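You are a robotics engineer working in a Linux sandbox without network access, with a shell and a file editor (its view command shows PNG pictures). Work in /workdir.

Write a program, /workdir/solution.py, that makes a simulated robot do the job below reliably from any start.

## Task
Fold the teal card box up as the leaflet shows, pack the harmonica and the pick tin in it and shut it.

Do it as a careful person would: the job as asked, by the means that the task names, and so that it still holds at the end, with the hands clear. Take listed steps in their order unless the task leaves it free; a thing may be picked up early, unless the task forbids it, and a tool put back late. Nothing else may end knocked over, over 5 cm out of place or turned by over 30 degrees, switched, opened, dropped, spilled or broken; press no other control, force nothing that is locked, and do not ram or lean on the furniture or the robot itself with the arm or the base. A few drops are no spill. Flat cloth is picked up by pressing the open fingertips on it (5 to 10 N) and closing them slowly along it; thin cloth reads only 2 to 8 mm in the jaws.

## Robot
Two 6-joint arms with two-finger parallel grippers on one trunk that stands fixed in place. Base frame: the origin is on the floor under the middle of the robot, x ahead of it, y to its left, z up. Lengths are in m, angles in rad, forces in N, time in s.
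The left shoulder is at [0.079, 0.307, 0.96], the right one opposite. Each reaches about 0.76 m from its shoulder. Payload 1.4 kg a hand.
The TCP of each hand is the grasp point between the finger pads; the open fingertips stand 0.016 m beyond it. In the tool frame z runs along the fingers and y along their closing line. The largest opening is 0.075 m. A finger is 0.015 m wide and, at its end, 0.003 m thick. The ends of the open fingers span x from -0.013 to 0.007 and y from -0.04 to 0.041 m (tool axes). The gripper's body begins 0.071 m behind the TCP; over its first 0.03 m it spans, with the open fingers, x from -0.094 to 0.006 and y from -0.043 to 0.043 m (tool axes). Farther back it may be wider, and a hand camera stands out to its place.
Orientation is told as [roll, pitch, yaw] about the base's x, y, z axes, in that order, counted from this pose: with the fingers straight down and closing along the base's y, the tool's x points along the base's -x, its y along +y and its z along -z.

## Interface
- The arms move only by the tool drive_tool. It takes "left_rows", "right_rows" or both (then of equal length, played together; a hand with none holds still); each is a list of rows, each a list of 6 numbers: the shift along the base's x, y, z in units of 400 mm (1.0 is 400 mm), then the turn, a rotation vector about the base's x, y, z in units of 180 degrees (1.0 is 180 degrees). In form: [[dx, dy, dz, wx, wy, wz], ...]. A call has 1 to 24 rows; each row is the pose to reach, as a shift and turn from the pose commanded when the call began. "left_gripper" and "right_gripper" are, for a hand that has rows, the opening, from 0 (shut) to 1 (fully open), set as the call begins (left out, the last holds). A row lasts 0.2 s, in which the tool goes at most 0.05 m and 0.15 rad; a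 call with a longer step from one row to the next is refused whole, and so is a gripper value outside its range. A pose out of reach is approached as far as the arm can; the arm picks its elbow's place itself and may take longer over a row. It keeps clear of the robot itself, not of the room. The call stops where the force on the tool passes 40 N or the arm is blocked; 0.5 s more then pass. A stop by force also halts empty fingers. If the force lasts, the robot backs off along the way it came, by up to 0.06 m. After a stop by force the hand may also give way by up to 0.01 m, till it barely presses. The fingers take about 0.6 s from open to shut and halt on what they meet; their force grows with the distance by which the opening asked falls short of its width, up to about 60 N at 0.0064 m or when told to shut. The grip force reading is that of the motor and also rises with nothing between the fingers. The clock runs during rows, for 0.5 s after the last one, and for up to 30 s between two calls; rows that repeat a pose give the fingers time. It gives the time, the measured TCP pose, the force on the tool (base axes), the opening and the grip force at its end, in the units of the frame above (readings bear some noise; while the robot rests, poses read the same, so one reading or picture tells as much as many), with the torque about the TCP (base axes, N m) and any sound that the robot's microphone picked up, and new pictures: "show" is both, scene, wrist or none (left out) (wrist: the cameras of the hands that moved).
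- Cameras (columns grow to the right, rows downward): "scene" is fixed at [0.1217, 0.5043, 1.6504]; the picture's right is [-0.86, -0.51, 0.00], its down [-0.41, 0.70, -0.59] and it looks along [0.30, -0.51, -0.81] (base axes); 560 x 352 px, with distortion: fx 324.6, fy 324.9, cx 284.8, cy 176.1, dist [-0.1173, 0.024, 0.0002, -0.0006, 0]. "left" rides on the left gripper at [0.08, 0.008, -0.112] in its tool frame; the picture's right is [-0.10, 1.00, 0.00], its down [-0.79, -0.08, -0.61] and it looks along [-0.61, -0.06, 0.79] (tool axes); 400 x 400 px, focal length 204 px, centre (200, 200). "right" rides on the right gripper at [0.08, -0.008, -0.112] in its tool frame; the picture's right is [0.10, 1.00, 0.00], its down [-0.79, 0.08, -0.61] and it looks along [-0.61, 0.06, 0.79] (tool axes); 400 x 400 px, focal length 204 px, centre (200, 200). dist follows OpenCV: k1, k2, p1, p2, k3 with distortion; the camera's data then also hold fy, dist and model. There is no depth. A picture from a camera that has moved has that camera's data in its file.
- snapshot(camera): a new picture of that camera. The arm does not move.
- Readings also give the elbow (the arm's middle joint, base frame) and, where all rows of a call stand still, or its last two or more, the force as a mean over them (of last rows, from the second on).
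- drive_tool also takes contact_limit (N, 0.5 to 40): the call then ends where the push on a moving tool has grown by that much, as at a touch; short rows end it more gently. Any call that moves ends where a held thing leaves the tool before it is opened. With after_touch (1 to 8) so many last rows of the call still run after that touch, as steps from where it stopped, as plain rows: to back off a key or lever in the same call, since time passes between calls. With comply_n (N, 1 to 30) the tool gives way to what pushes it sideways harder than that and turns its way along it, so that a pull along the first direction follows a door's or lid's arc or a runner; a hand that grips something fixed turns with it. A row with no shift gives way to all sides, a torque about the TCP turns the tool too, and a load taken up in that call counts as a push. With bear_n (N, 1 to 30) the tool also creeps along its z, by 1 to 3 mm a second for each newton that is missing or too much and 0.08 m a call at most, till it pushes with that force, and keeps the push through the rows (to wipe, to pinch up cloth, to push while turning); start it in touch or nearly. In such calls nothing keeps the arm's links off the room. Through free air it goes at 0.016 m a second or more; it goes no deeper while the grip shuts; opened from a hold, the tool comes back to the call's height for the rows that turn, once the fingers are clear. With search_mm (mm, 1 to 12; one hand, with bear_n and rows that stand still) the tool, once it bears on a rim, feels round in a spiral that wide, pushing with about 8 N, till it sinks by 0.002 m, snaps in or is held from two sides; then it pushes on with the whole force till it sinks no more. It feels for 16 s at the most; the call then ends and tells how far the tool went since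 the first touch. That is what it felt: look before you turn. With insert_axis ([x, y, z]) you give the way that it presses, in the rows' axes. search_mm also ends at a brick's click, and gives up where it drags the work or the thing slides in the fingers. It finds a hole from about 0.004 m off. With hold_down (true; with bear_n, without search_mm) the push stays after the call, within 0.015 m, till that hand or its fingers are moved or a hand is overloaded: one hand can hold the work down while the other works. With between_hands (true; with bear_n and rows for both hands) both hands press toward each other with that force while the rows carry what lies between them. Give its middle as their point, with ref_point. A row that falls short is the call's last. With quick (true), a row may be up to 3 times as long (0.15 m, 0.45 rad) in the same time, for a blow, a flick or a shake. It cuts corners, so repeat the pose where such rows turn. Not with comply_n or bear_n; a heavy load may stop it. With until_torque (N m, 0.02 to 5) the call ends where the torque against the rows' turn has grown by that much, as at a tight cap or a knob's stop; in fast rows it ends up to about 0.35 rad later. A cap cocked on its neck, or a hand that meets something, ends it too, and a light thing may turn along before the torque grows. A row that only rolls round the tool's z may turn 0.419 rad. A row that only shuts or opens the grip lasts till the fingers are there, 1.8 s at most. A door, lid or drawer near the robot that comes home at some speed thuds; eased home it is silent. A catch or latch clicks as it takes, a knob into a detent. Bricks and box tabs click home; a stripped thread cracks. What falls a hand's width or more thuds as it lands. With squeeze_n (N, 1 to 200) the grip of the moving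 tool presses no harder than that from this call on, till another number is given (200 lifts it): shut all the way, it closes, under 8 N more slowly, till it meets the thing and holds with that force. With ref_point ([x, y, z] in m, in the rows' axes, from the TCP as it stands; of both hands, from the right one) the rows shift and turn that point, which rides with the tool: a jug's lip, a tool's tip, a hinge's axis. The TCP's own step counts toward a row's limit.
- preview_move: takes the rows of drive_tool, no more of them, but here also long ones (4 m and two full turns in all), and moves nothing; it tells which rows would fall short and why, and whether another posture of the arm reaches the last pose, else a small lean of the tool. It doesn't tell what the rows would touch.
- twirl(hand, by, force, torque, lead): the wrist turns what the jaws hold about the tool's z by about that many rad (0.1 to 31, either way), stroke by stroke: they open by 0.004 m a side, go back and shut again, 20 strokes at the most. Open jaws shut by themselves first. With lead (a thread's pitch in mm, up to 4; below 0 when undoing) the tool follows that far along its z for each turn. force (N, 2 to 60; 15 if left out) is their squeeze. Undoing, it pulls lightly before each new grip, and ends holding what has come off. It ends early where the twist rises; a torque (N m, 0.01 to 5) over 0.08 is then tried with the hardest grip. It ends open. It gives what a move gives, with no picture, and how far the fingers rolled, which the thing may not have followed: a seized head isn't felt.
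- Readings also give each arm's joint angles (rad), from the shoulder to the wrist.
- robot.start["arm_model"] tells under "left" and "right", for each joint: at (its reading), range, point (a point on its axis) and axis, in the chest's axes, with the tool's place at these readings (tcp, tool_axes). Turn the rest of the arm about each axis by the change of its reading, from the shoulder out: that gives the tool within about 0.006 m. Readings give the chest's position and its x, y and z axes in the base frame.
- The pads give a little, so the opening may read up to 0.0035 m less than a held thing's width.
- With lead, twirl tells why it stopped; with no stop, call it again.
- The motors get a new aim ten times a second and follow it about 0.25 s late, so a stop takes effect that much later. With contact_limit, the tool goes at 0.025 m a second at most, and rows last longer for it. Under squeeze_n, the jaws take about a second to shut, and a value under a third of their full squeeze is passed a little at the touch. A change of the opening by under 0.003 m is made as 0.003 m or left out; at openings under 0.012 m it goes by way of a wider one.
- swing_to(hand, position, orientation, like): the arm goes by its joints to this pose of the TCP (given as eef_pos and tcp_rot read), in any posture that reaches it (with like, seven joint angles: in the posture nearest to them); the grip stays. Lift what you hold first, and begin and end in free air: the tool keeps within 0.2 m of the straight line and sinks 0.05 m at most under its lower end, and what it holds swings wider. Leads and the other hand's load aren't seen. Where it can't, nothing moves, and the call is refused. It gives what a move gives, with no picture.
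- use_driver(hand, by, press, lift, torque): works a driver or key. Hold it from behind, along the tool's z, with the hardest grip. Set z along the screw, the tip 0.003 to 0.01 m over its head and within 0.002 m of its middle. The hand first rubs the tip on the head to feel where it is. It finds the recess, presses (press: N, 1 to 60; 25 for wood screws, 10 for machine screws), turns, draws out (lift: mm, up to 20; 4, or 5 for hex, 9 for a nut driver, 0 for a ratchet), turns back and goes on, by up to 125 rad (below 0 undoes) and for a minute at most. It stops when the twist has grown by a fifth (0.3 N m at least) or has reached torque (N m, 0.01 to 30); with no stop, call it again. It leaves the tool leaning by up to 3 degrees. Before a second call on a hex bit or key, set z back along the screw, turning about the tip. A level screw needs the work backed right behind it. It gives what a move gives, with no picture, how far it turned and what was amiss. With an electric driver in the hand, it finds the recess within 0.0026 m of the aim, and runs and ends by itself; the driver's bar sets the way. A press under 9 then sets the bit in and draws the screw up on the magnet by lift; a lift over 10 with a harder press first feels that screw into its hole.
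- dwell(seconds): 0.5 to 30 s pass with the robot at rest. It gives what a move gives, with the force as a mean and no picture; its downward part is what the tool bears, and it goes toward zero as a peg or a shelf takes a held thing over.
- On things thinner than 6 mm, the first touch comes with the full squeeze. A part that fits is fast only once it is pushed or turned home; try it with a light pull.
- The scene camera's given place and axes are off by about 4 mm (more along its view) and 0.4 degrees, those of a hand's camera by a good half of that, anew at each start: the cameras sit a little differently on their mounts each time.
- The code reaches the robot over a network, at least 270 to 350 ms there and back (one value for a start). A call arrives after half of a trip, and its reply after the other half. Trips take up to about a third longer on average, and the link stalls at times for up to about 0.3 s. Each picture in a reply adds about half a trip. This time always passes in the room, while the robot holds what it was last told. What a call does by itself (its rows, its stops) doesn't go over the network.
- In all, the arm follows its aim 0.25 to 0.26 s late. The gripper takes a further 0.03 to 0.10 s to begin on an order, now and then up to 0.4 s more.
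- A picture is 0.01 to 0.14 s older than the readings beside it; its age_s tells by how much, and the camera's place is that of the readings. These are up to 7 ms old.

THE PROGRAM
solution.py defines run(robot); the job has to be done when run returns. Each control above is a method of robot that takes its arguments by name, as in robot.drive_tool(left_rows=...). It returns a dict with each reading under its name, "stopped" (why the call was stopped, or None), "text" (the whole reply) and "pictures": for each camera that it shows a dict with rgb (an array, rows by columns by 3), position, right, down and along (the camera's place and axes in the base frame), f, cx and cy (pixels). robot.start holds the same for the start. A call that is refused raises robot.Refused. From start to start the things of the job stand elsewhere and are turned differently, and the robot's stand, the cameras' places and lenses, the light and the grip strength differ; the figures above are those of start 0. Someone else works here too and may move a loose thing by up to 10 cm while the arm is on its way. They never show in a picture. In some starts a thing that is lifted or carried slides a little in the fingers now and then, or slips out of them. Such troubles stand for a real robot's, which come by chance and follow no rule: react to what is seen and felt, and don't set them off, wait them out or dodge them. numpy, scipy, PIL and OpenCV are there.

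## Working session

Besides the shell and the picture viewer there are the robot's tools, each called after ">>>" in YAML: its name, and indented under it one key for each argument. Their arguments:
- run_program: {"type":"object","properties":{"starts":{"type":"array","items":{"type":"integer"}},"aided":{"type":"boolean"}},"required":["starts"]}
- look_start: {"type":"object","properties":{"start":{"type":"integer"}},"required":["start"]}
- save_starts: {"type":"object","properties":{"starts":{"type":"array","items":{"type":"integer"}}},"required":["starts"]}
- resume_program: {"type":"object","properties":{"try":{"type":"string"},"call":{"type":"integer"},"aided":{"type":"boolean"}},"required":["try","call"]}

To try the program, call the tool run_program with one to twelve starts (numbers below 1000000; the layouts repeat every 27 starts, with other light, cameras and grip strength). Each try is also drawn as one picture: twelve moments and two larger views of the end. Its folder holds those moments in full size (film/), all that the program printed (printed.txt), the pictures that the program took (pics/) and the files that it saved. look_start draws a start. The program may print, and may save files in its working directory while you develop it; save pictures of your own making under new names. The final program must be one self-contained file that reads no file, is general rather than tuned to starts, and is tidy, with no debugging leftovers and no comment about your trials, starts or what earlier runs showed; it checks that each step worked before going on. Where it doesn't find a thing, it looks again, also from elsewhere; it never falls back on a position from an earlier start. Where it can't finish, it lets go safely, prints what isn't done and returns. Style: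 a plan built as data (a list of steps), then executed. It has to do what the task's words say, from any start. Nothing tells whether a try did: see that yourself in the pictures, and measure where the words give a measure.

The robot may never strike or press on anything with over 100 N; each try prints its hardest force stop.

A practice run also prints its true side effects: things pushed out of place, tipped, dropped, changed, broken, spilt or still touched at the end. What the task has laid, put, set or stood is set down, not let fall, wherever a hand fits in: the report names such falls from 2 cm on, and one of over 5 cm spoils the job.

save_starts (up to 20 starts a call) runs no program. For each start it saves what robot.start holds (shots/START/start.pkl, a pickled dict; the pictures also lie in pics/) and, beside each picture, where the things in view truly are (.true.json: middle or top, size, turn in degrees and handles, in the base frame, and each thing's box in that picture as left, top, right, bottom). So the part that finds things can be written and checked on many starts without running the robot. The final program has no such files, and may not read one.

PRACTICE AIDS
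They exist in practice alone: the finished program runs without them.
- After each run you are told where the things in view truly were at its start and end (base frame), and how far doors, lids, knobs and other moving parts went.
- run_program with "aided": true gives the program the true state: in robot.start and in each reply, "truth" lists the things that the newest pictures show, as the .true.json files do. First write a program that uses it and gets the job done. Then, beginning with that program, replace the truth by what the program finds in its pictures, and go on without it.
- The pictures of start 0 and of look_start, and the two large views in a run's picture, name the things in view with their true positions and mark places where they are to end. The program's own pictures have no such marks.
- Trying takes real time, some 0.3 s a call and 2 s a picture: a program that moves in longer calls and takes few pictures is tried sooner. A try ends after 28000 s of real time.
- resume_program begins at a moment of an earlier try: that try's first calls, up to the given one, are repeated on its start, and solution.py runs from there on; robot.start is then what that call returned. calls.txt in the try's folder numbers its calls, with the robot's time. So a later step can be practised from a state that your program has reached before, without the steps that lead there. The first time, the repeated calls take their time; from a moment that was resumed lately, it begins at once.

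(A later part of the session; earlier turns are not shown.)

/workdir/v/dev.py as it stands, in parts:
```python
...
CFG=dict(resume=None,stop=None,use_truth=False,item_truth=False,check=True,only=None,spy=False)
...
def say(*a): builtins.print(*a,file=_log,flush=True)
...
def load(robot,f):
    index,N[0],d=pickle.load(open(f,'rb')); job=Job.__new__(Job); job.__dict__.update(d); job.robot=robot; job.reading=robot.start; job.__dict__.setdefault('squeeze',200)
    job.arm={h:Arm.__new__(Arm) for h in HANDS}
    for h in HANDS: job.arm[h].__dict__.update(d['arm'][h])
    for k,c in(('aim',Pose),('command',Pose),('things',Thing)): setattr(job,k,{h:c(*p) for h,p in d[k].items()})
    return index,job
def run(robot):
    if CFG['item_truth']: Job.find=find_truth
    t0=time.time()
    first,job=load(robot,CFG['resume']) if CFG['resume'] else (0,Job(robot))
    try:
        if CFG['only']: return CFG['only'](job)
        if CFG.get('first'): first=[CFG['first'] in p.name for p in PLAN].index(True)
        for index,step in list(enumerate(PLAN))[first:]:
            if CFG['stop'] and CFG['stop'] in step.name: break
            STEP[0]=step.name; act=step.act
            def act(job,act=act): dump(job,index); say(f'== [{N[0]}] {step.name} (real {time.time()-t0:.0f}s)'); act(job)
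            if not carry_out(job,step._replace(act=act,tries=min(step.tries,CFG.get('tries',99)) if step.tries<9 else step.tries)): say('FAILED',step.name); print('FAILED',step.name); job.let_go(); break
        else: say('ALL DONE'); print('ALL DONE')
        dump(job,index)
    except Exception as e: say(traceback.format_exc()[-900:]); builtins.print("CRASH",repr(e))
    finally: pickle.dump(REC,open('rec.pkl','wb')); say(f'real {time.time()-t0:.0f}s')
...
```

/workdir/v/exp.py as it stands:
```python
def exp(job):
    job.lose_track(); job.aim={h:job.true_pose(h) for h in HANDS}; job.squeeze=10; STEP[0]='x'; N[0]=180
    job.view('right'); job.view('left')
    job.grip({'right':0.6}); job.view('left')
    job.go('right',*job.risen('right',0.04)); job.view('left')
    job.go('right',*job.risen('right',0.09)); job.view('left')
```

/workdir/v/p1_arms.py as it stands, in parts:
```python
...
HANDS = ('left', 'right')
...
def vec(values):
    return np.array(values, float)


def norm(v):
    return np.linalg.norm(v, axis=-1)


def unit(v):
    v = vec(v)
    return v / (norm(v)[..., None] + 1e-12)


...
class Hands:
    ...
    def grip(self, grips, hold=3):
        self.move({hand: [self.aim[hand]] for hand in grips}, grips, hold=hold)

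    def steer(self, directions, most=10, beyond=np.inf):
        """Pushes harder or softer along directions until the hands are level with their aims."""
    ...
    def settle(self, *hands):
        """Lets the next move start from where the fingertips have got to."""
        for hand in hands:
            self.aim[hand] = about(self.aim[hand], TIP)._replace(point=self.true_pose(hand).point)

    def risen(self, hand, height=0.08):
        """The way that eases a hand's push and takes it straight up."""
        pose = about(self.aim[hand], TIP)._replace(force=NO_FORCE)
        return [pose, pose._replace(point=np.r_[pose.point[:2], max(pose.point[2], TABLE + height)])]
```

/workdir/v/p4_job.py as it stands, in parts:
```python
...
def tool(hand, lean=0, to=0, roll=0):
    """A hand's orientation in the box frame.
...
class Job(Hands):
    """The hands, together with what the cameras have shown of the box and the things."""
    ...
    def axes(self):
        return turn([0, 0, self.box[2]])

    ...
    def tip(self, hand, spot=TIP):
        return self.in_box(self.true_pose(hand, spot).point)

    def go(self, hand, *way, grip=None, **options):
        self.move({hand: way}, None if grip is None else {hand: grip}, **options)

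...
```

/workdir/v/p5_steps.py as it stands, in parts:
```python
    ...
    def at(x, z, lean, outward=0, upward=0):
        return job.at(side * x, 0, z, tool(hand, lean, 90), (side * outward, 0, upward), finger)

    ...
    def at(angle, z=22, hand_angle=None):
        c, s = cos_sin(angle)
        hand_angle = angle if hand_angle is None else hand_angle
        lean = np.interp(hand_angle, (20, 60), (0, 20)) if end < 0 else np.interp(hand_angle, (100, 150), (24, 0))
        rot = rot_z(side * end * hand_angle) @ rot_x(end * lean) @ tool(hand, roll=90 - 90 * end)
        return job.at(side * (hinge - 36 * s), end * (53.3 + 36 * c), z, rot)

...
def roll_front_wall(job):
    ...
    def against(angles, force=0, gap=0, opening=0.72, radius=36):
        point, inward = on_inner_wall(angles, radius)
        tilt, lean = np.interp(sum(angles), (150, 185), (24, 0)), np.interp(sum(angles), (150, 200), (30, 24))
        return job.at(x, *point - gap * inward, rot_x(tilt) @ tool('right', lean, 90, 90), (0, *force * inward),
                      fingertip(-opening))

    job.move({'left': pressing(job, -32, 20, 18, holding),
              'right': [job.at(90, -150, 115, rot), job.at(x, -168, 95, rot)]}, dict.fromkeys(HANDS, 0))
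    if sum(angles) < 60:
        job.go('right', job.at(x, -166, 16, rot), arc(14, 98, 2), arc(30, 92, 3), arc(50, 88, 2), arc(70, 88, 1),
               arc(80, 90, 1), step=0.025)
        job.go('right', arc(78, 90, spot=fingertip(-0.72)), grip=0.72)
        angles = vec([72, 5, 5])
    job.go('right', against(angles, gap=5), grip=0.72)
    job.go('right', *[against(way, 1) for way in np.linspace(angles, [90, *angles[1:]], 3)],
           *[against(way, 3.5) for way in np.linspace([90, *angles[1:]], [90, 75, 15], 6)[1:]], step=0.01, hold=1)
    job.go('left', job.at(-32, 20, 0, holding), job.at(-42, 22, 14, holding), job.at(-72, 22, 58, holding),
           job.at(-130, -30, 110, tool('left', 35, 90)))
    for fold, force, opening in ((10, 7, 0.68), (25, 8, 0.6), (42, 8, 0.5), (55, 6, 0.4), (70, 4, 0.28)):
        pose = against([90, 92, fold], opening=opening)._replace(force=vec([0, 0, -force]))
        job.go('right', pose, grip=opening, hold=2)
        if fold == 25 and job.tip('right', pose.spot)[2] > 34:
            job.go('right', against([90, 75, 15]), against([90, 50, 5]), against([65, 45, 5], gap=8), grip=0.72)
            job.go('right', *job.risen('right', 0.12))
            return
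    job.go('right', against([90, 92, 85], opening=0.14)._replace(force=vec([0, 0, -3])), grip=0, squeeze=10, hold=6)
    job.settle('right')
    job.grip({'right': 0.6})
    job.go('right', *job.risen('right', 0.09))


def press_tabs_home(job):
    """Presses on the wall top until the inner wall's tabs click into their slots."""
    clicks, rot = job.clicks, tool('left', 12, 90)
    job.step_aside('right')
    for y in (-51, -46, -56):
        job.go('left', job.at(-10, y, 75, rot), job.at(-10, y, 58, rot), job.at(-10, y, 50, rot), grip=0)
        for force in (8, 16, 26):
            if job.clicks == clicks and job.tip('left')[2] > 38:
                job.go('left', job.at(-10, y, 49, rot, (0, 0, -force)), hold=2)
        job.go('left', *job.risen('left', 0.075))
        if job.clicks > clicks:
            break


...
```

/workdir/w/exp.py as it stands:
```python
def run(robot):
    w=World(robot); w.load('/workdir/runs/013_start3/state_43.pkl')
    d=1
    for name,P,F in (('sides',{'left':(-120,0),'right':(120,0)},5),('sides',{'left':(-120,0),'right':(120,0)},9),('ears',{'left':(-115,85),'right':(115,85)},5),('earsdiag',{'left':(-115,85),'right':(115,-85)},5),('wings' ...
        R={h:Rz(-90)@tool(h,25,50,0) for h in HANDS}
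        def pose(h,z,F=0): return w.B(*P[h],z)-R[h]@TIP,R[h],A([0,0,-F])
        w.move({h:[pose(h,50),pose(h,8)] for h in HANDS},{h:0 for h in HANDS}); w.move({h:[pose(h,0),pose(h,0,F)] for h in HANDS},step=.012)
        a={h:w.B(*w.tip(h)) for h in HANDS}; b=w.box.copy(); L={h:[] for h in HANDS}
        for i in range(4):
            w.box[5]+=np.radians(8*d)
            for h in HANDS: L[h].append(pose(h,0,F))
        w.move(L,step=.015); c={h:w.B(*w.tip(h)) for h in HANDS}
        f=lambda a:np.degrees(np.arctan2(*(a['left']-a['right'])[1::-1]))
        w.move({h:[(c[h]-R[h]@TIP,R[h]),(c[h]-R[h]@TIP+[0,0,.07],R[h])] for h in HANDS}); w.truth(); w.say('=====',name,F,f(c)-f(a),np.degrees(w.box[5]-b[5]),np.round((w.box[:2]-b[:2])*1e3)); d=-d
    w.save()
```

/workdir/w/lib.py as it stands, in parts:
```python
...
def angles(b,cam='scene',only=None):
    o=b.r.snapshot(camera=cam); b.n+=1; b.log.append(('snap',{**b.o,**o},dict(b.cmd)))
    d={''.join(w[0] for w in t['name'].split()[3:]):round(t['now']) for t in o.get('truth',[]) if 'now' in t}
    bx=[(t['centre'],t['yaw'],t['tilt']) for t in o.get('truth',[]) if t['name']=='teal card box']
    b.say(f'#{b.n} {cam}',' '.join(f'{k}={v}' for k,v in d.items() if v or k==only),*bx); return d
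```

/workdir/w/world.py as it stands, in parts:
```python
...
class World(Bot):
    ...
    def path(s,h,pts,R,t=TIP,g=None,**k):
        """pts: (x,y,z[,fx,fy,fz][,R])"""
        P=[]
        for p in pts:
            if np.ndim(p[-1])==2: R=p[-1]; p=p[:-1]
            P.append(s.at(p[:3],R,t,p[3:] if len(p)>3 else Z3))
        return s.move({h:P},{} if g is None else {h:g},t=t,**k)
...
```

```bash
cd /workdir; for s in 1 6 25; do awk '/== .*roll the front/{p=1} p' runs/071_start$s/log.txt | cut -c1-200 | head -50; echo ------; done
```

```text
== [145] roll the front wall over (real 390s)
#146 292s l -35,19,-1 aim -32,20,0 f 0,0,-18 w0.0 | r 23,-171,94 aim 21,-168,95 f 0,0,0 w0.0 | 
#147 296s r 19,-74,90 aim 21,-72,89 f 0,1,0 w0.0 | 
#148 297s r 19,-78,89 aim 21,-75,88 f 0,0,0 w53.7 | 
#149 299s r 24,-87,82 aim 21,-84,86 f 0,0,0 w53.7 | 
#150 303s r 24,-25,57 aim 21,-14,50 f -0,0,-4 w53.4 | 
#151 306s l -129,-30,109 aim -130,-30,110 f 0,0,0 w0.0 | 
#152 308s r 25,-26,52 aim 21,-14,41 f 0,0,-7 w50.1 | 
#153 310s r 39,-40,9 aim 21,-17,32 f 0,0,-8 w44.7 | 
#154 311s r 39,-44,6 aim 21,-23,23 f 0,0,-8 w37.8 | 
#155 313s r 37,-45,13 aim 21,-29,17 f 0,0,-6 w28.8 | 
#156 314s r 38,-44,22 aim 21,-38,13 f 0,0,-4 w19.5 |  stopped in row 3 (right hand): the held thing left the tool; the commanded pose is now the measured one
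#157 315s l -130,-30,109 aim -130,-30,110 f 0,0,0 w0.0 | r 35,-46,17 aim 21,-38,13 f 0,0,-4 w20.7 | 
#158 318s r 35,-52,18 aim 21,-47,11 f 0,0,-3 w20.7 | 
#159 319s r 38,-64,10 aim 34,-57,18 f 0,0,-3 w44.7 | 
#160 321s r 33,-59,83 aim 34,-57,90 f 0,0,0 w44.7 | 
#161 324s l -91,30,180 aim -90,31,180 f 0,0,0 w0.0 | r 88,28,178 aim 90,29,180 f 0,0,0 w0.0 | 
   TRUE (442,-7,-95.0) rs=71 ls=84 rfe=73 lfe=83 rbe=84 lbe=81 fw=41 wt=48 iw=18  
   err (-8.9,-6.9,-1.1) iw-12 [9.9s] share 0.89
#164 339s l -57,-1,-0 aim -54,-0,0 f 0,0,-5 w0.0 | r 51,-0,2 aim 54,0,0 f 0,0,-5 w0.0 | 
#165 340s l -51,13,0 aim -54,0,0 f 0,0,-5 w0.0 | r 54,6,2 aim 54,-0,0 f 0,0,-5 w0.0 | 
#166 341s l -48,18,1 aim -54,0,0 f 0,0,-5 w0.0 | r 58,11,3 aim 54,-0,0 f 0,0,-5 w0.0 | 
#167 343s l -47,15,76 aim -48,18,80 f 0,0,0 w0.0 | r 58,11,74 aim 58,11,80 f 0,0,0 w0.0 | 
#168 346s l -88,31,178 aim -90,30,180 f 0,0,0 w0.0 | r 87,30,173 aim 90,30,180 f 0,0,0 w0.0 | 
   TRUE (437,-3,-93.0) rs=71 ls=79 rfe=73 lfe=83 rbe=84 lbe=81 fw=41 wt=48 iw=17  
   err (-7.8,-6.7,-1.0) wt+5 iw-10 [0.9s] share 0.92
== [170] roll the front wall over (real 461s)
#171 351s l -33,20,-2 aim -32,20,0 f 0,0,-18 w0.0 | r 22,-171,92 aim 21,-168,95 f 0,0,0 w0.0 | 
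#172 353s r 20,-90,72 aim 21,-87,75 f 0,0,0 w54.0 | 
#173 357s r 19,-25,56 aim 21,-14,50 f 0,0,-4 w54.0 | 
#174 361s l -132,-30,108 aim -130,-30,110 f 0,0,0 w0.0 | 
#175 362s r 22,-25,29 aim 21,-14,41 f 0,0,-7 w51.0 | 
#176 364s r 26,-28,17 aim 21,-17,32 f 0,0,-8 w45.0 | 
#177 365s r 28,-35,8 aim 21,-23,23 f 0,0,-8 w37.5 | 
#178 367s r 27,-39,9 aim 21,-29,17 f 0,0,-6 w31.8 |  stopped in row 3 (right hand): the held thing left the tool; the commanded pose is now the measured one
#179 368s l -130,-31,108 aim -130,-30,110 f 0,0,0 w0.0 | r 30,-40,6 aim 21,-29,17 f 0,0,-6 w29.1 | 
#180 369s r 27,-43,7 aim 21,-38,13 f 0,0,-4 w20.7 | 
#181 371s r 27,-49,8 aim 21,-47,11 f 0,0,-3 w20.4 | 
#182 373s r 28,-57,7 aim 27,-54,8 f 0,0,-3 w45.6 | 
#183 375s r 29,-58,81 aim 27,-54,90 f 0,0,0 w45.3 | 
#184 378s l -93,23,176 aim -92,24,180 f 0,0,0 w0.0 | r 90,31,176 aim 88,36,180 f 0,0,0 w15.0 | 
   TRUE (511,-86,-106.0) rs=89 ls=89 rfe=90 lfe=90 rbe=83 lbe=81 fw=89 wt=77 iw=92 tilt 21 
   err (-81.8,76.3,12.0) rs-18 ls-11 rfe-16 lfe-5 fw-46 wt-24 iw-84 [23.4s] share 0.14
#187 400s l -89,-7,179 aim -90,-6,180 f 0,0,0 w0.0 | r 93,2,171 aim 90,6,180 f 0,0,0 w13.5 | 
   TRUE (484,-90,-107.0) rs=89 ls=89 rfe=90 lfe=90 rbe=83 lbe=81 fw=89 wt=74 iw=98 tilt 20 
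   err (-54.8,80.3,13.0) rs-18 ls-11 rfe-16 lfe-5 fw-46 wt-20 iw-90 [22.7s] share 0.26
#190 416s l -94,53,182 aim -94,54,180 f 0,0,0 w0.0 | r 87,61,176 aim 86,66,180 f 0,0,0 w12.3 | 
   TRUE (544,-85,-107.0) rs=89 ls=89 rfe=90 lfe=90 rbe=83 lbe=81 fw=89 wt=72 iw=101 tilt 18 
   err (-114.8,75.3,13.0) rs-18 ls-11 rfe-16 lfe-5 fw-46 wt-18 iw-94 [8.9s] share 0.28
Traceback (most recent call last):
------
== [156] roll the front wall over (real 401s)
#157 318s l -34,20,-1 aim -32,20,0 f 0,0,-18 w0.0 | r 24,-171,95 aim 21,-168,95 f 0,0,0 w0.0 | 
#158 321s r 20,-73,89 aim 21,-72,89 f 0,1,0 w0.0 | 
#159 322s r 20,-78,88 aim 21,-75,88 f 0,0,0 w53.6 | 
#160 324s r 25,-88,81 aim 21,-84,86 f 0,0,0 w53.6 | 
#161 328s r 25,-22,58 aim 21,-14,50 f 0,0,-4 w53.6 | 
  !! {'hands': '21@3/14'}
#162 332s l -130,-30,107 aim -130,-30,110 f 0,0,0 w0.0 | 
#163 334s r 25,-23,51 aim 21,-14,41 f 0,0,-7 w50.4 | 
#164 335s r 24,-26,45 aim 21,-17,32 f 0,0,-8 w44.0 | 
#165 337s r 19,-67,83 aim 21,-67,86 f 0,0,0 w54.4 | 
#166 339s r 22,-93,118 aim 21,-92,120 f 0,0,0 w54.4 | 
#167 342s l -90,30,180 aim -90,30,180 f 0,0,0 w0.0 | r 89,29,181 aim 90,30,180 f 0,0,0 w0.0 | 
   TRUE (425,7,-90.0) rs=86 ls=85 rfe=84 lfe=84 rbe=84 lbe=81 fw=52 wt=45 iw=4  
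   err (-2.3,-4.2,0.2) [1.9s] share 0.93
== [169] roll the front wall over (real 434s)
#170 349s l -35,20,-0 aim -32,20,0 f 0,0,-18 w0.0 | r 22,-170,96 aim 21,-168,95 f 0,0,0 w0.0 | 
#171 350s r 22,-85,80 aim 21,-84,80 f 0,0,0 w54.4 | 
#172 354s r 21,-17,49 aim 21,-14,50 f 0,0,-4 w54.4 | 
  !! {'hands': '21@3/14'}
#173 358s l -130,-31,108 aim -130,-30,110 f 0,0,0 w0.0 | 
#174 359s r 22,-21,36 aim 21,-14,41 f 0,0,-7 w51.2 | 
#175 361s r 24,-25,20 aim 21,-17,32 f 0,0,-8 w45.2 | 
#176 362s r 27,-31,13 aim 21,-23,23 f 0,0,-8 w37.2 | 
#177 364s r 27,-39,9 aim 21,-29,17 f 0,0,-6 w28.8 | 
#178 366s r 25,-40,10 aim 21,-38,13 f 0,0,-4 w21.6 |  stopped in row 3 (right hand): the held thing left the tool; the commanded pose is now the measured one
#179 367s l -129,-31,109 aim -130,-30,110 f 0,0,0 w0.0 | r 25,-40,9 aim 21,-38,13 f 0,0,-4 w22.0 | 
#180 369s r 24,-46,9 aim 21,-47,11 f 0,0,-3 w17.6 | 
#181 371s r 27,-53,6 aim 24,-52,9 f 0,0,-3 w44.8 | 
#182 373s r 28,-53,85 aim 24,-52,90 f 0,0,0 w45.2 | 
#183 376s l -90,29,178 aim -90,30,180 f 0,0,0 w0.0 | r 90,28,180 aim 90,30,180 f 0,0,0 w8.4 | 
   TRUE (509,-74,-109.0) rs=88 ls=88 rfe=90 lfe=90 rbe=83 lbe=81 fw=90 wt=72 iw=108 tilt 7 
   err (-86.3,76.8,19.2) rs-5 ls-4 rfe-3 lfe-4 rbe+4 fw-38 wt-27 iw-104 [17.7s] share 0.07
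#186 396s l -90,-0,179 aim -90,0,180 f 0,0,0 w0.0 | r 91,-4,176 aim 90,-0,180 f 0,0,0 w8.4 | 
   TRUE (478,-76,-109.0) rs=88 ls=88 rfe=90 rbe=83 lbe=81 fw=90 wt=72 iw=108 tilt 8 
   err (-55.3,78.8,19.2) rs-5 ls-4 rfe-3 rbe+4 fw-38 wt-27 iw-104 [19.3s] share 0.40
#189 414s l -89,59,181 aim -90,60,180 f 0,0,0 w0.0 | r 89,56,179 aim 90,60,180 f 0,0,0 w8.4 | 
   TRUE (537,-73,-109.0) rs=88 ls=88 rfe=90 rbe=83 lbe=81 fw=90 wt=72 iw=108 tilt 7 
   err (-114.3,75.8,19.2) rs-5 ls-4 rfe-3 rbe+4 fw-38 wt-27 iw-104 [18.6s] share 0.51
Traceback (most recent call last):
  File "solution.py", line 1638, in run
    if not carry_out(job,step._replace(act=act,tries=min(step.tries,CFG.get('tries',99)) if step.tries<9 else step.tries)): say('FAILED',step.name); print('FAILED',step.name); job.let_go(); break
           ~~~~~~~~~^^^^^^^^^^^^^^^^^^^^^^^^^^^^^^^^^^^^^^^^^^^^^^^^^^^^^^^^^^^^^^^^^^^^^^^^^^^^^^^^^^^^^^^^^^^^^^^^^^^^^^
  File "solution.py", line 1494, in carry_out
    attempt(job, step, step.act)
    ~~~~~~~^^^^^^^^^^^^^^^^^^^^^
  File "solution.py", line 1484, in attempt
    job.look(step.outcomes)
    ~~~~~~~~^^^^^^^^^^^^^^^
  File "solution.py", line 846, in look
------
== [162] roll the front wall over (real 420s)
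#163 333s l -35,23,4 aim -32,20,0 f 0,0,-18 w0.0 | r 23,-170,94 aim 21,-168,95 f 0,0,0 w0.0 | 
#164 337s r 18,-75,90 aim 21,-72,89 f -0,1,0 w0.0 | 
#165 338s r 18,-80,89 aim 21,-75,88 f 0,0,0 w54.0 | 
#166 340s r 23,-88,83 aim 21,-84,86 f 0,0,0 w54.0 | 
#167 344s r 23,-18,58 aim 21,-14,50 f -0,0,-3 w54.0 | 
#168 348s l -131,-30,108 aim -130,-30,110 f 0,0,0 w0.0 | 
#169 349s r 23,-18,52 aim 21,-14,41 f 0,0,-7 w51.1 | 
#170 351s r 23,-20,47 aim 21,-17,32 f 0,0,-8 w44.8 | 
#171 353s r 19,-66,85 aim 21,-67,86 f 0,0,0 w53.6 | 
#172 355s r 21,-93,118 aim 21,-92,120 f 0,0,0 w53.6 | 
#173 358s l -91,29,179 aim -90,30,180 f 0,0,0 w0.0 | r 90,30,182 aim 90,30,180 f 0,0,0 w0.0 | 
   TRUE (406,-1,-90.0) rs=86 ls=86 rfe=84 lfe=85 rbe=85 lbe=82 fw=52 wt=35 iw=22  
   err (10.0,2.5,0.1) fw-5 wt+34 iw+90 [6.0s] share 0.94
== [175] roll the front wall over (real 461s)
#176 367s l -35,22,4 aim -32,20,0 f 0,0,-18 w0.0 | r 24,-170,96 aim 21,-168,95 f 0,0,0 w0.0 | 
#177 369s r 21,-99,24 aim 21,-57,18 f 0,0,0 w53.6 | 
#178 373s r 30,-81,34 aim 21,-14,50 f -0,0,-4 w53.6 | 
#179 376s l -131,-30,109 aim -130,-30,110 f 0,0,0 w0.0 | 
#180 378s r 36,-35,19 aim 21,-14,41 f 0,0,-7 w51.4 | 
#181 379s r 39,-39,9 aim 21,-17,32 f 0,0,-8 w45.1 | 
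#182 381s r 39,-43,2 aim 21,-23,23 f 0,0,-8 w37.4 | 
#183 382s r 38,-47,2 aim 21,-29,17 f 0,0,-6 w30.3 | 
#184 384s r 35,-48,1 aim 21,-38,13 f 0,0,-4 w21.1 | 
#185 386s r 29,-54,2 aim 21,-47,11 f 0,0,-3 w0.0 | 
#186 388s r 31,-75,3 aim 29,-59,2 f 0,0,-3 w44.8 | 
#187 390s r 28,-61,87 aim 29,-59,90 f 0,0,0 w45.1 | 
#188 393s l -90,29,179 aim -90,30,180 f 0,0,0 w0.0 | r 91,29,182 aim 90,30,180 f 0,0,0 w0.0 | 
   TRUE (472,10,-76.0) rs=86 ls=86 rfe=84 lfe=84 rbe=84 lbe=82 fw=33 wt=41 iw=22  
   err (10.5,2.2,-0.2) lfe+3 wt+10 iw-9 [1.9s] share 0.93
#191 400s l -53,-0,3 aim -54,-0,0 f 0,0,-5 w0.0 | r 55,-1,1 aim 54,0,0 f 0,0,-5 w0.0 | 
#192 401s l -53,20,4 aim -54,-0,0 f 0,0,-5 w0.0 | r 52,31,6 aim 54,0,0 f 0,0,-5 w0.0 | 
#193 403s l -56,25,4 aim -54,0,0 f 0,0,-5 w0.0 | r 54,25,2 aim 54,-0,0 f 0,0,-5 w0.0 | 
#194 405s l -57,23,75 aim -56,25,80 f 0,0,0 w0.0 | r 55,25,76 aim 54,25,80 f 0,0,0 w0.0 | 
#195 408s l -90,30,177 aim -90,29,180 f 0,0,0 w0.0 | r 89,31,178 aim 90,31,180 f 0,0,0 w0.0 | 
   TRUE (435,2,-83.0) rs=76 ls=85 rfe=84 lfe=84 rbe=84 lbe=82 fw=31 wt=40 iw=22  
   err (9.7,3.0,-0.0) wt+10 iw-10 [1.1s] share 0.92
== [197] roll the front wall over (real 517s)
#198 414s l -34,23,4 aim -32,20,0 f 0,0,-18 w0.0 | r 21,-169,98 aim 21,-168,95 f 0,0,0 w0.0 | 
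#199 415s r 22,-103,69 aim 21,-102,67 f 0,0,0 w54.0 | 
#200 420s r 22,-18,48 aim 21,-14,50 f 0,0,-4 w54.0 | 
#201 423s l -130,-29,108 aim -130,-30,110 f 0,0,0 w0.0 | 
#202 425s r 24,-20,32 aim 21,-14,41 f 0,0,-7 w51.1 | 
#203 426s r 26,-21,20 aim 21,-17,32 f 0,0,-8 w45.1 | 
#204 428s r 27,-27,11 aim 21,-23,23 f 0,0,-8 w38.1 | 
#205 429s r 26,-32,10 aim 21,-29,17 f 0,0,-6 w30.3 | 
#206 431s r 26,-38,10 aim 21,-38,13 f 0,0,-4 w22.6 | 
#207 433s r 26,-43,10 aim 21,-47,11 f 0,0,-3 w22.6 | 
#208 435s r 27,-48,8 aim 26,-49,10 f 0,0,-3 w44.8 | 
#209 436s r 27,-50,85 aim 26,-49,90 f 0,0,0 w45.1 | 
------
```

```bash
cd /workdir; rm v/exp.py; sed -n '150,160p' runs/071_start6/calls.txt | cut -c1-150; ls runs/071_start6; for s in 11 16 20; do awk '/== .*roll the front/{p=1} p' runs/071_start$s/log.txt | cut -c1-150 | grep -E '^(==|   TRUE|#)' | grep -vE 'aim -?(9|8)[0-9],[-0-9]*,180' | head -24; echo ------; done
```

```text
150 302.5 s drive_tool
151 305.5 s drive_tool
152 307.3 s drive_tool
153 308.8 s drive_tool
154 312.2 s drive_tool
155 312.5 s snapshot
156 313.1 s snapshot
157 317.7 s drive_tool
158 321.1 s drive_tool
159 322.4 s drive_tool
160 324.0 s drive_tool
calls.txt
film
film.png
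log.txt
pics
printed.txt
rec.pkl
solution.py
state_0.pkl
state_111.pkl
state_129.pkl
state_147.pkl
state_156.pkl
state_169.pkl
state_34.pkl
state_38.pkl
state_42.pkl
state_55.pkl
state_61.pkl
state_67.pkl
state_73.pkl
state_92.pkl
== [144] roll the front wall over (real 364s)
#145 292s l -35,21,5 aim -32,20,0 f 0,0,-18 w0.0 | r 22,-170,94 aim 21,-168,95 f 0,0,0 w0.0 | 
#146 295s r 21,-74,89 aim 21,-72,89 f 0,1,0 w0.0 | 
#147 297s r 19,-77,91 aim 21,-75,88 f 0,0,0 w54.3 | 
#148 298s r 22,-88,83 aim 21,-84,86 f 0,0,0 w54.3 | 
#149 303s r 25,-26,59 aim 21,-14,50 f 0,0,-4 w54.0 | 
#150 306s l -130,-31,108 aim -130,-30,110 f 0,0,0 w0.0 | 
#151 308s r 25,-26,54 aim 21,-14,41 f 0,0,-7 w50.9 | 
#152 309s r 25,-28,46 aim 21,-17,32 f 0,0,-8 w44.5 | 
#153 311s r 22,-68,83 aim 21,-67,86 f 0,0,0 w53.6 | 
#154 313s r 22,-93,117 aim 21,-92,120 f 0,0,0 w53.6 | 
   TRUE (428,7,-89.0) rs=86 ls=83 rfe=84 lfe=83 rbe=84 lbe=84 fw=52 wt=45  
== [157] roll the front wall over (real 395s)
#158 323s l -35,22,5 aim -32,20,0 f 0,0,-18 w0.0 | r 23,-169,95 aim 21,-168,95 f 0,0,0 w0.0 | 
#159 325s r 23,-86,81 aim 21,-85,81 f 0,0,0 w54.3 | 
#160 328s r 24,-22,50 aim 21,-14,50 f 0,0,-4 w54.3 | 
#161 332s l -130,-30,107 aim -130,-30,110 f 0,0,0 w0.0 | 
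#162 334s r 24,-24,37 aim 21,-14,41 f 0,0,-7 w51.3 | 
#163 335s r 25,-25,25 aim 21,-17,32 f 0,0,-8 w45.2 | 
#164 336s r 26,-31,17 aim 21,-23,23 f 0,0,-8 w37.2 | 
#165 338s r 28,-38,12 aim 21,-29,17 f 0,0,-6 w28.1 | 
#166 340s r 25,-41,12 aim 21,-38,13 f 0,0,-4 w20.9 |  stopped in row 3 (right hand): the held thing left the tool; the commanded pose is now the measu
#167 341s l -130,-30,108 aim -130,-30,110 f 0,0,0 w0.0 | r 25,-41,10 aim 21,-38,13 f 0,0,-4 w20.9 | 
#168 343s r 25,-47,10 aim 21,-47,11 f 0,0,-3 w17.9 | 
------
== [145] roll the front wall over (real 361s)
#146 294s l -35,22,4 aim -32,20,0 f 0,0,-18 w0.0 | r 23,-169,95 aim 21,-168,95 f 0,0,0 w0.0 | 
#147 297s r 20,-76,88 aim 21,-72,89 f -0,1,0 w0.0 | 
#148 298s r 19,-80,88 aim 21,-75,88 f 0,0,0 w53.6 | 
#149 300s r 23,-89,81 aim 21,-84,86 f 0,0,0 w53.6 | 
#150 304s r 25,-23,58 aim 21,-14,50 f 0,0,-4 w53.6 | 
#151 308s l -129,-31,109 aim -130,-30,110 f 0,0,0 w0.0 | 
#152 309s r 25,-23,47 aim 21,-14,41 f 0,0,-7 w50.2 | 
#153 311s r 24,-24,46 aim 21,-17,32 f 0,0,-8 w45.0 | 
#154 313s r 21,-66,85 aim 21,-67,86 f 0,0,0 w54.0 | 
#155 314s r 22,-93,118 aim 21,-92,120 f 0,0,0 w54.0 | 
   TRUE (428,10,-88.0) rs=85 ls=86 rfe=84 lfe=85 rbe=83 lbe=73 fw=52 wt=46  
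== [158] roll the front wall over (real 392s)
#159 325s l -35,22,5 aim -32,20,0 f 0,0,-18 w0.0 | r 22,-169,96 aim 21,-168,95 f 0,0,0 w0.0 | 
#160 326s r 22,-85,80 aim 21,-84,80 f 0,0,0 w54.0 | 
#161 330s r 23,-19,49 aim 21,-14,50 f 0,0,-3 w54.0 | 
#162 334s l -130,-30,108 aim -130,-30,110 f 0,0,0 w0.0 | 
#163 335s r 24,-22,37 aim 21,-14,41 f 0,0,-7 w50.8 | 
#164 337s r 25,-25,24 aim 21,-17,32 f 0,0,-8 w44.8 | 
#165 338s r 26,-29,14 aim 21,-23,23 f 0,0,-8 w38.0 | 
#166 340s r 27,-35,11 aim 21,-29,17 f 0,0,-6 w30.2 | 
#167 341s r 27,-41,11 aim 21,-38,13 f 0,0,-4 w22.2 | 
#168 343s r 26,-46,11 aim 21,-47,11 f 0,0,-3 w21.6 | 
#169 345s r 30,-53,9 aim 26,-52,11 f 0,0,-3 w44.8 | 
------
== [187] roll the front wall over (real 459s)
#188 378s l -35,20,-2 aim -32,20,0 f 0,0,-18 w0.0 | r 23,-167,94 aim 21,-168,95 f 0,0,0 w0.0 | 
#189 382s r 22,-76,89 aim 21,-72,89 f 0,1,0 w0.0 | 
#190 383s r 20,-78,89 aim 21,-75,88 f 0,0,0 w53.5 | 
#191 384s r 23,-88,82 aim 21,-84,86 f 0,0,0 w53.5 | 
#192 389s r 25,-24,57 aim 21,-14,50 f -0,0,-4 w53.3 | 
#193 393s l -128,-30,109 aim -130,-30,110 f 0,0,0 w0.0 | 
#194 394s r 25,-25,53 aim 21,-14,41 f 0,0,-7 w50.2 | 
#195 396s r 26,-25,49 aim 21,-17,32 f 0,0,-8 w44.8 | 
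#196 398s r 17,-67,85 aim 21,-67,86 f 0,0,0 w53.8 | 
#197 399s r 21,-94,116 aim 21,-92,120 f 0,0,0 w53.9 | 
   TRUE (431,6,-89.0) rs=85 ls=85 rfe=84 lfe=84 rbe=84 lbe=85 fw=53 wt=40 iw=4  
== [200] roll the front wall over (real 494s)
#201 409s l -35,19,-3 aim -32,20,0 f 0,0,-18 w0.0 | r 22,-169,96 aim 21,-168,95 f 0,0,0 w0.0 | 
#202 411s r 21,-86,81 aim 21,-86,81 f 0,0,0 w54.2 | 
#203 415s r 23,-20,49 aim 21,-14,50 f -0,0,-4 w54.2 | 
#204 419s l -130,-31,108 aim -130,-30,110 f 0,0,0 w0.0 | 
#205 420s r 24,-23,33 aim 21,-14,41 f 0,0,-7 w51.2 | 
#206 422s r 26,-25,21 aim 21,-17,32 f 0,0,-8 w45.2 | 
#207 423s r 28,-30,11 aim 21,-23,23 f 0,0,-8 w37.4 | 
#208 425s r 27,-37,8 aim 21,-29,17 f 0,0,-6 w30.0 | 
#209 426s r 27,-43,8 aim 21,-38,13 f 0,0,-4 w22.0 | 
#210 429s r 26,-49,9 aim 21,-47,11 f 0,0,-3 w21.7 | 
#211 430s r 29,-56,3 aim 26,-54,9 f 0,0,-3 w44.8 | 
------
```

```bash
cd /workdir; python3 - <<'E'
import re
s=open('v/dev.py').read()
s=s.replace("""    first,job=load(robot,CFG['resume']) if CFG['resume'] else (0,Job(robot))
""","""    if CFG['resume']=='auto': CFG['resume']=find_state(robot); say('resume',CFG['resume'])
    first,job=load(robot,CFG['resume']) if CFG['resume'] else (0,Job(robot))
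""")
s=s.replace("def run(robot):","""def find_state(robot):
    import glob
    if robot.start['time']==0: return None
    out=[]
    for f in glob.glob('/workdir/runs/*/calls.txt'):
        d=os.path.dirname(f)
        if int(os.path.basename(d)[:3])<68: continue
        for l in open(f):
            w=l.split()
            if len(w)>1 and w[0].isdigit() and abs(float(w[1])-robot.start['time'])<.26 and os.path.exists(f'{d}/state_{w[0]}.pkl'):
                c=pickle.load(open(f'{d}/state_{w[0]}.pkl','rb'))[2]['command']
                out.append((abs(float(w[1])-robot.start['time'])+5*sum(norm(c[h][0]-vec(robot.start[h+'_eef_pos'])) for h in HANDS),f'{d}/state_{w[0]}.pkl'))
    return min(out)[1]
def run(robot):""",1)
open('v/dev.py','w').write(s)
s=open('v/p5_steps.py').read()
old=s[s.index("    job.go('right', *[against(way, 1) for way"):s.index("def press_tabs_home")]
new="""    job.go('right', *[against(way, 1) for way in np.linspace(angles, [90, *angles[1:]], 3)],
           *[against(way, 3.5) for way in np.linspace([90, *angles[1:]], [90, 75, 15], 6)[1:]], step=0.01, hold=1)
    job.steer({'right': job.axes() @ unit([0, 1, -1])})
    job.go('right', against([90, 90, 15])._replace(force=job.aim['right'].force), step=0.01, hold=1)
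    job.steer({'right': vec([0, 0, -1])}, most=16)
    job.go('left', job.at(-32, 20, 0, holding), job.at(-42, 22, 14, holding), job.at(-72, 22, 58, holding),
           job.at(-130, -30, 110, tool('left', 35, 90)))
    for fold, force, opening in ((25, 8, 0.6), (42, 8, 0.5), (55, 6, 0.4), (70, 4, 0.28)):
        pose = against([90, 92, fold], opening=opening)._replace(force=vec([0, 0, -force]))
        job.go('right', pose, grip=opening, hold=2)
        if fold == 25 and job.tip('right', pose.spot)[2] > 34:
            job.go('right', against([90, 75, 15]), against([90, 50, 5]), against([65, 45, 5], gap=8), grip=0.72)
            job.go('right', *job.risen('right', 0.12))
            return
    job.go('right', against([90, 92, 85], opening=0.14)._replace(force=vec([0, 0, -3])), grip=0, squeeze=30, hold=6)
    job.settle('right')
    job.grip({'right': 1})
    job.go('right', *job.risen('right', 0.09))


"""
s=s.replace(old,new)
open('v/p5_steps.py','w').write(s)
E
v/mk "resume='auto',spy=['roll'],stop='back wall up'"
```

```text
(no output)
```

>>> resume_program:
  try: "071_start6"
  call: 156
  aided: true

```text
start 6: the program ran to its end; ended at 508 s after 154 calls; force stops 0; side effects: none; picture: runs/073_start6/film.png
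truly, at the start (base frame, m): teal card box middle [0.507, -0.113, 0.751], turned -114.0 degrees; harmonica middle [0.522, 0.142, 0.76], turned -154.0 degrees; teal card box inside top [0.509, -0.114, 0.753], turned -114.0 degrees; pick tin middle [0.544, -0.314, 0.759], turned -92.0 degrees; teal card box right front ear middle [0.386, -0.179, 0.751], turned to -0.0 degrees (shut 90.0, open 0.0); teal card box right side middle [0.461, -0.214, 0.751], turned to -0.0 degrees (shut 90.0, open 0.0)
truly, at the end (base frame, m): teal card box middle [0.427, -0.012, 0.751], turned -96.0 degrees; harmonica middle [0.441, 0.279, 0.76], turned 180.0 degrees; teal card box inside top [0.429, -0.012, 0.753], turned -96.0 degrees; pick tin middle [0.544, -0.314, 0.759], turned -92.0 degrees; teal card box left side middle [0.436, 0.077, 0.775], turned to 84.6 degrees (shut 90.0, open 0.0); teal card box right side middle [0.418, -0.099, 0.775], turned to 85.7 degrees (shut 90.0, open 0.0); teal card box right back ear middle [0.477, -0.079, 0.777], turned to 83.1 degrees (shut 90.0, open 0.0); teal card box left back ear middle [0.49, 0.045, 0.777], turned to 80.9 degrees (shut 90.0, open 0.0); teal card box left front ear middle [0.377, 0.054, 0.778], turned to 83.7 degrees (shut 90.0, open 0.0); teal card box inner wall middle [0.364, -0.005, 0.804], turned to 60.9 degrees (shut 90.0, open 0.0); teal card box right front ear middle [0.365, -0.065, 0.777], turned to 84.1 degrees (shut 90.0, open 0.0); teal card box wall top middle [0.342, -0.003, 0.792], turned to 46.0 degrees (shut 90.0, open 0.0); teal card box front wall middle [0.356, -0.005, 0.77], turned to 52.3 degrees (shut 90.0, open 0.0); teal card box back wall middle [0.507, -0.019, 0.752], turned to 0.0 degrees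 (shut 90.0, open 0.0); teal card box right lid wing middle [0.574, -0.125, 0.752], turned to 0.2 degrees (shut 90.0, open 0.0); teal card box left lid wing middle [0.594, 0.071, 0.752], turned to 0.1 degrees (shut 90.0, open 0.0)
truly, parts that move: teal card box right front ear turns from 90 (shut) to 0 (open) degrees: -0 at the start, -23.7 to 149 on the way, 84.1 at the end; teal card box right side turns from 90 (shut) to 0 (open) degrees: -0 at the start, -0 to 144.7 on the way, 85.7 at the end; teal card box left front ear turns from 90 (shut) to 0 (open) degrees: -0 at the start, -21.7 to 148.5 on the way, 83.7 at the end; teal card box inner wall turns from 90 (shut) to 0 (open) degrees: -0 at the start, -0 to 108.9 on the way, 60.9 at the end; teal card box left side turns from 90 (shut) to 0 (open) degrees: -0 at the start, -0 to 143.9 on the way, 84.6 at the end; teal card box wall top turns from 90 (shut) to 0 (open) degrees: -0 at the start, -0 to 82.6 on the way, 46 at the end; teal card box front wall turns from 90 (shut) to 0 (open) degrees: -0 at the start, -0 to 92.7 on the way, 52.3 at the end; teal card box left back ear turns from 90 (shut) to 0 (open) degrees: 0 at the start, -21.6 to 150.8 on the way, 80.9 at the end
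FAILED roll the front wall over
```

```bash
cd /workdir; v/L 073 . 170 | head -75
```

```text
##### /workdir/runs/073_start6
resume /workdir/runs/071_start6/state_156.pkl
== [156] roll the front wall over (real 0s)
#157 317s l -36,20,-1 aim -32,20,0 f 0,0,-18 w0.0 | r 24,-171,94 aim 21,-168,95 f 0,0,0 w0.0 | 
      spy (411,3,-90.0) rfe=83 lfe=83 
#160 322s r 20,-74,90 aim 21,-72,89 f 0,1,0 w0.0 | 
      spy (412,3,-90.0) fw=77 wt=7 iw=6 
#162 323s r 19,-78,88 aim 21,-75,88 f 0,0,0 w53.6 | 
      spy (412,3,-90.0) fw=77 wt=6 iw=5 
#164 326s r 25,-88,82 aim 21,-84,86 f 0,0,0 w53.6 | 
      spy (412,3,-90.0) fw=68 
#166 331s r 25,-22,58 aim 21,-14,50 f 0,0,-4 w53.6 | 
      spy (412,3,-90.0) rs=83 rfe=111 lfe=113 fw=93 wt=64 iw=15 
#168 332s r 26,-20,57 aim 21,-14,50 f 0,3,-6 w53.6 | 
      spy (412,3,-90.0) rs=84 rfe=112 lfe=113 fw=92 wt=66 iw=16 
#170 334s r 26,-20,55 aim 21,-14,50 f 0,5,-8 w53.2 | 
      spy (412,3,-90.0) rs=85 rfe=112 lfe=114 fw=92 wt=68 iw=17 
#172 336s r 26,-20,54 aim 21,-14,50 f -0,6,-8 w53.2 | 
      spy (412,3,-90.0) rs=86 ls=86 rfe=112 lfe=114 fw=92 wt=70 iw=17 
  !! {'hands': '21@0/2'}
#174 338s r 26,-11,53 aim 21,-14,50 f -0,6,-8 w53.6 | 
      spy (412,3,-90.0) rs=86 ls=86 rfe=110 lfe=111 fw=91 wt=72 iw=17 
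  !! {'hands': '15@2/3'}
#176 340s r 25,-9,49 aim 21,-15,39 f -0,6,-8 w53.6 | 
      spy (412,3,-90.0) rs=88 ls=88 rfe=110 lfe=111 fw=91 wt=72 iw=22 
  !! {'hands': '15@0/2'}
#178 342s r 25,-5,45 aim 21,-15,39 f -0,6,-10 w53.6 | 
      spy (412,3,-90.0) rs=89 ls=89 rfe=108 lfe=108 fw=91 wt=70 iw=30 
  !! {'hands': '15@0/2'}
#180 343s r 29,-3,32 aim 21,-15,39 f -0,6,-12 w54.4 | 
      spy (412,3,-90.0) rs=88 ls=88 rfe=89 lfe=89 fw=87 wt=83 iw=26 
  !! {'hands': '10@3/14'}
#182 348s l -130,-30,107 aim -130,-30,110 f 0,0,0 w0.0 | 
      spy (412,2,-90.0) rs=88 ls=88 rfe=90 lfe=90 fw=88 wt=82 iw=26 
#184 350s r 28,-22,21 aim 21,-17,32 f 0,0,-8 w47.2 | 
      spy (413,1,-91.0) rs=88 ls=88 rfe=89 lfe=89 fw=82 wt=46 iw=83 4
#186 352s r 33,-36,6 aim 21,-23,23 f 0,0,-8 w37.6 |  stopped in row 3 (right hand): the held thing left the tool; the commanded pose is now the measured one
      spy (402,-5,-92.0) rs=89 ls=89 rfe=89 lfe=89 rbe=84 fw=86 wt=54 iw=91 
#188 354s l -130,-31,108 aim -130,-30,110 f 0,0,0 w0.0 | r 34,-37,5 aim 21,-23,23 f 0,0,-8 w37.6 | 
      spy (402,-5,-92.0) rs=89 ls=89 rfe=89 lfe=89 rbe=84 fw=86 wt=55 iw=91 
#191 356s r 33,-40,5 aim 21,-29,17 f 0,0,-6 w31.2 | 
      spy (405,-5,-92.0) rs=88 ls=88 rfe=89 lfe=89 rbe=84 fw=88 wt=60 iw=96 
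#193 358s r 33,-44,5 aim 21,-38,13 f 0,0,-4 w21.2 | 
      spy (407,-4,-92.0) rs=88 ls=88 rfe=90 lfe=90 rbe=84 fw=89 wt=66 iw=101 
#195 361s r 32,-50,6 aim 21,-47,11 f 0,0,-3 w8.4 | 
      spy (412,-3,-91.0) rs=88 ls=88 rfe=90 lfe=90 rbe=84 fw=90 wt=72 iw=108 
#197 363s r 35,-66,7 aim 31,-55,6 f 0,0,-3 w74.4 | 
      spy (422,-2,-90.0) rs=88 ls=88 rfe=90 lfe=90 rbe=84 fw=90 wt=70 iw=109 
#199 366s r 33,-59,86 aim 31,-55,90 f 0,0,0 w74.8 | 
      spy (403,-2,-92.0) rs=86 ls=85 lfe=84 rbe=84 fw=52 wt=47 iw=60 
#201 369s l -90,31,181 aim -90,30,180 f 0,0,0 w0.0 | r 92,29,180 aim 90,30,180 f 0,0,0 w0.0 | 
      spy (403,-2,-92.0) rs=86 ls=85 lfe=84 rbe=84 fw=52 wt=47 iw=60 
   TRUE (403,-2,-92.0) rs=86 ls=85 rfe=84 lfe=84 rbe=84 lbe=81 fw=52 wt=47 iw=60  
   err (-1.3,-3.6,-0.2) rfe+3 lfe+3 rbe+4 [2.3s] share 0.93
== [205] roll the front wall over (real 103s)
#206 378s l -36,21,-1 aim -32,20,0 f 0,0,-18 w0.0 | r 24,-169,93 aim 21,-168,95 f 0,0,0 w0.0 | 
      spy (403,-2,-92.0) rfe=84 lfe=84 rbe=84 lbe=81 
#209 380s r 24,-57,60 aim 21,-53,62 f 0,0,0 w54.4 | 
      spy (403,-2,-92.0) rfe=84 lfe=84 rbe=84 lbe=81 
#211 384s r 24,-21,42 aim 21,-14,50 f -0,0,-4 w54.4 | 
      spy (403,-2,-92.0) rs=91 ls=91 rbe=84 lbe=81 fw=76 wt=52 iw=72 
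#213 386s r 24,-19,39 aim 21,-15,39 f -0,0,-4 w54.4 | 
      spy (403,-2,-92.0) rs=91 ls=91 rbe=84 lbe=81 fw=76 iw=76 
  !! {'hands': '15@3/14'}
#215 391s l -129,-31,107 aim -130,-30,110 f 0,0,0 w0.0 | 
      spy (403,-2,-92.0) rs=91 ls=91 rbe=84 lbe=81 fw=77 iw=76 
#217 393s r 32,-32,15 aim 21,-17,32 f 0,0,-8 w45.2 | 
      spy (391,-9,-93.0) rs=90 ls=90 rbe=84 lbe=81 fw=82 wt=43 iw=90 
#219 396s r 38,-41,6 aim 21,-23,23 f 0,0,-8 w35.6 |  stopped in row 3 (right hand): the held thing left the tool; the commanded pose is now the measured one
      spy (386,-13,-94.0) rs=88 ls=88 lfe=89 rbe=84 lbe=81 fw=88 wt=53 iw=94 
#221 397s l -130,-31,108 aim -130,-30,110 f 0,0,0 w0.0 | r 39,-41,5 aim 21,-23,23 f 0,0,-8 w35.6 | 
      spy (386,-13,-94.0) rs=88 ls=88 lfe=89 rbe=84 lbe=81 fw=88 wt=53 iw=94 
#224 400s r 38,-44,6 aim 21,-29,17 f 0,0,-6 w29.2 |  stopped in row 2 (right hand): the held thing left the tool; the commanded pose is now the measured one
      spy (389,-13,-94.0) rs=88 ls=88 lfe=90 rbe=84 lbe=81 fw=89 wt=59 iw=97 
#226 401s l -130,-31,109 aim -130,-30,110 f 0,0,0 w0.0 | r 37,-45,5 aim 21,-29,17 f 0,0,-6 w29.2 | 
```

```bash
cd /workdir; ls runs | tail -32 | tr '\n' ' '; echo; grep -l click runs/*/log.txt | tr '\n' ' '; echo; for r in 068 070; do for d in runs/$r*; do echo "## $d"; grep -B7 -A4 click $d/log.txt | cut -c1-170 | head -30; done; done
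```

```text
053_start3 054_start3 055_start3 056_start3 057_start3 058_start3 059_start3 060_start3 061_start3 062_start3 063_start3 064_start3 065_start3 066_start3 067_start3 068_start0 068_start13 068_start16 068_start6 069_start0 069_start13 069_start16 069_start6 070_start13 071_start1 071_start11 071_start16 071_start20 071_start25 071_start6 072_start6 073_start6 
runs/040_start3/log.txt runs/064_start3/log.txt runs/065_start3/log.txt 
## runs/068_start0
## runs/068_start13
## runs/068_start16
## runs/068_start6
## runs/070_start13
```

```bash
cd /workdir; v/L 073 . 170 | sed -n '76,200p' | grep -E 'spy|TRUE|==' | grep -A3 -B3 -E 'iw=10' | cut -c1-110 | head -40
```

```text
      spy (389,-13,-94.0) rs=88 ls=88 lfe=90 rbe=84 lbe=81 fw=89 wt=59 iw=96 
      spy (395,-12,-94.0) rs=88 ls=88 lfe=90 rbe=84 lbe=81 fw=89 wt=66 iw=103 
      spy (399,-9,-93.0) rs=88 ls=88 rfe=90 lfe=90 rbe=83 lbe=81 fw=90 wt=71 iw=109 
      spy (411,-9,-93.0) rs=88 ls=88 rfe=90 lfe=90 rbe=83 lbe=81 fw=89 wt=67 iw=105 
      spy (394,-8,-94.0) rfe=84 lfe=84 rbe=83 lbe=81 
      spy (394,-8,-94.0) rfe=84 lfe=84 rbe=83 lbe=81 
   TRUE (394,-8,-94.0) rs=86 ls=85 rfe=84 lfe=84 rbe=83 lbe=81 fw=52 wt=47 iw=61  
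```

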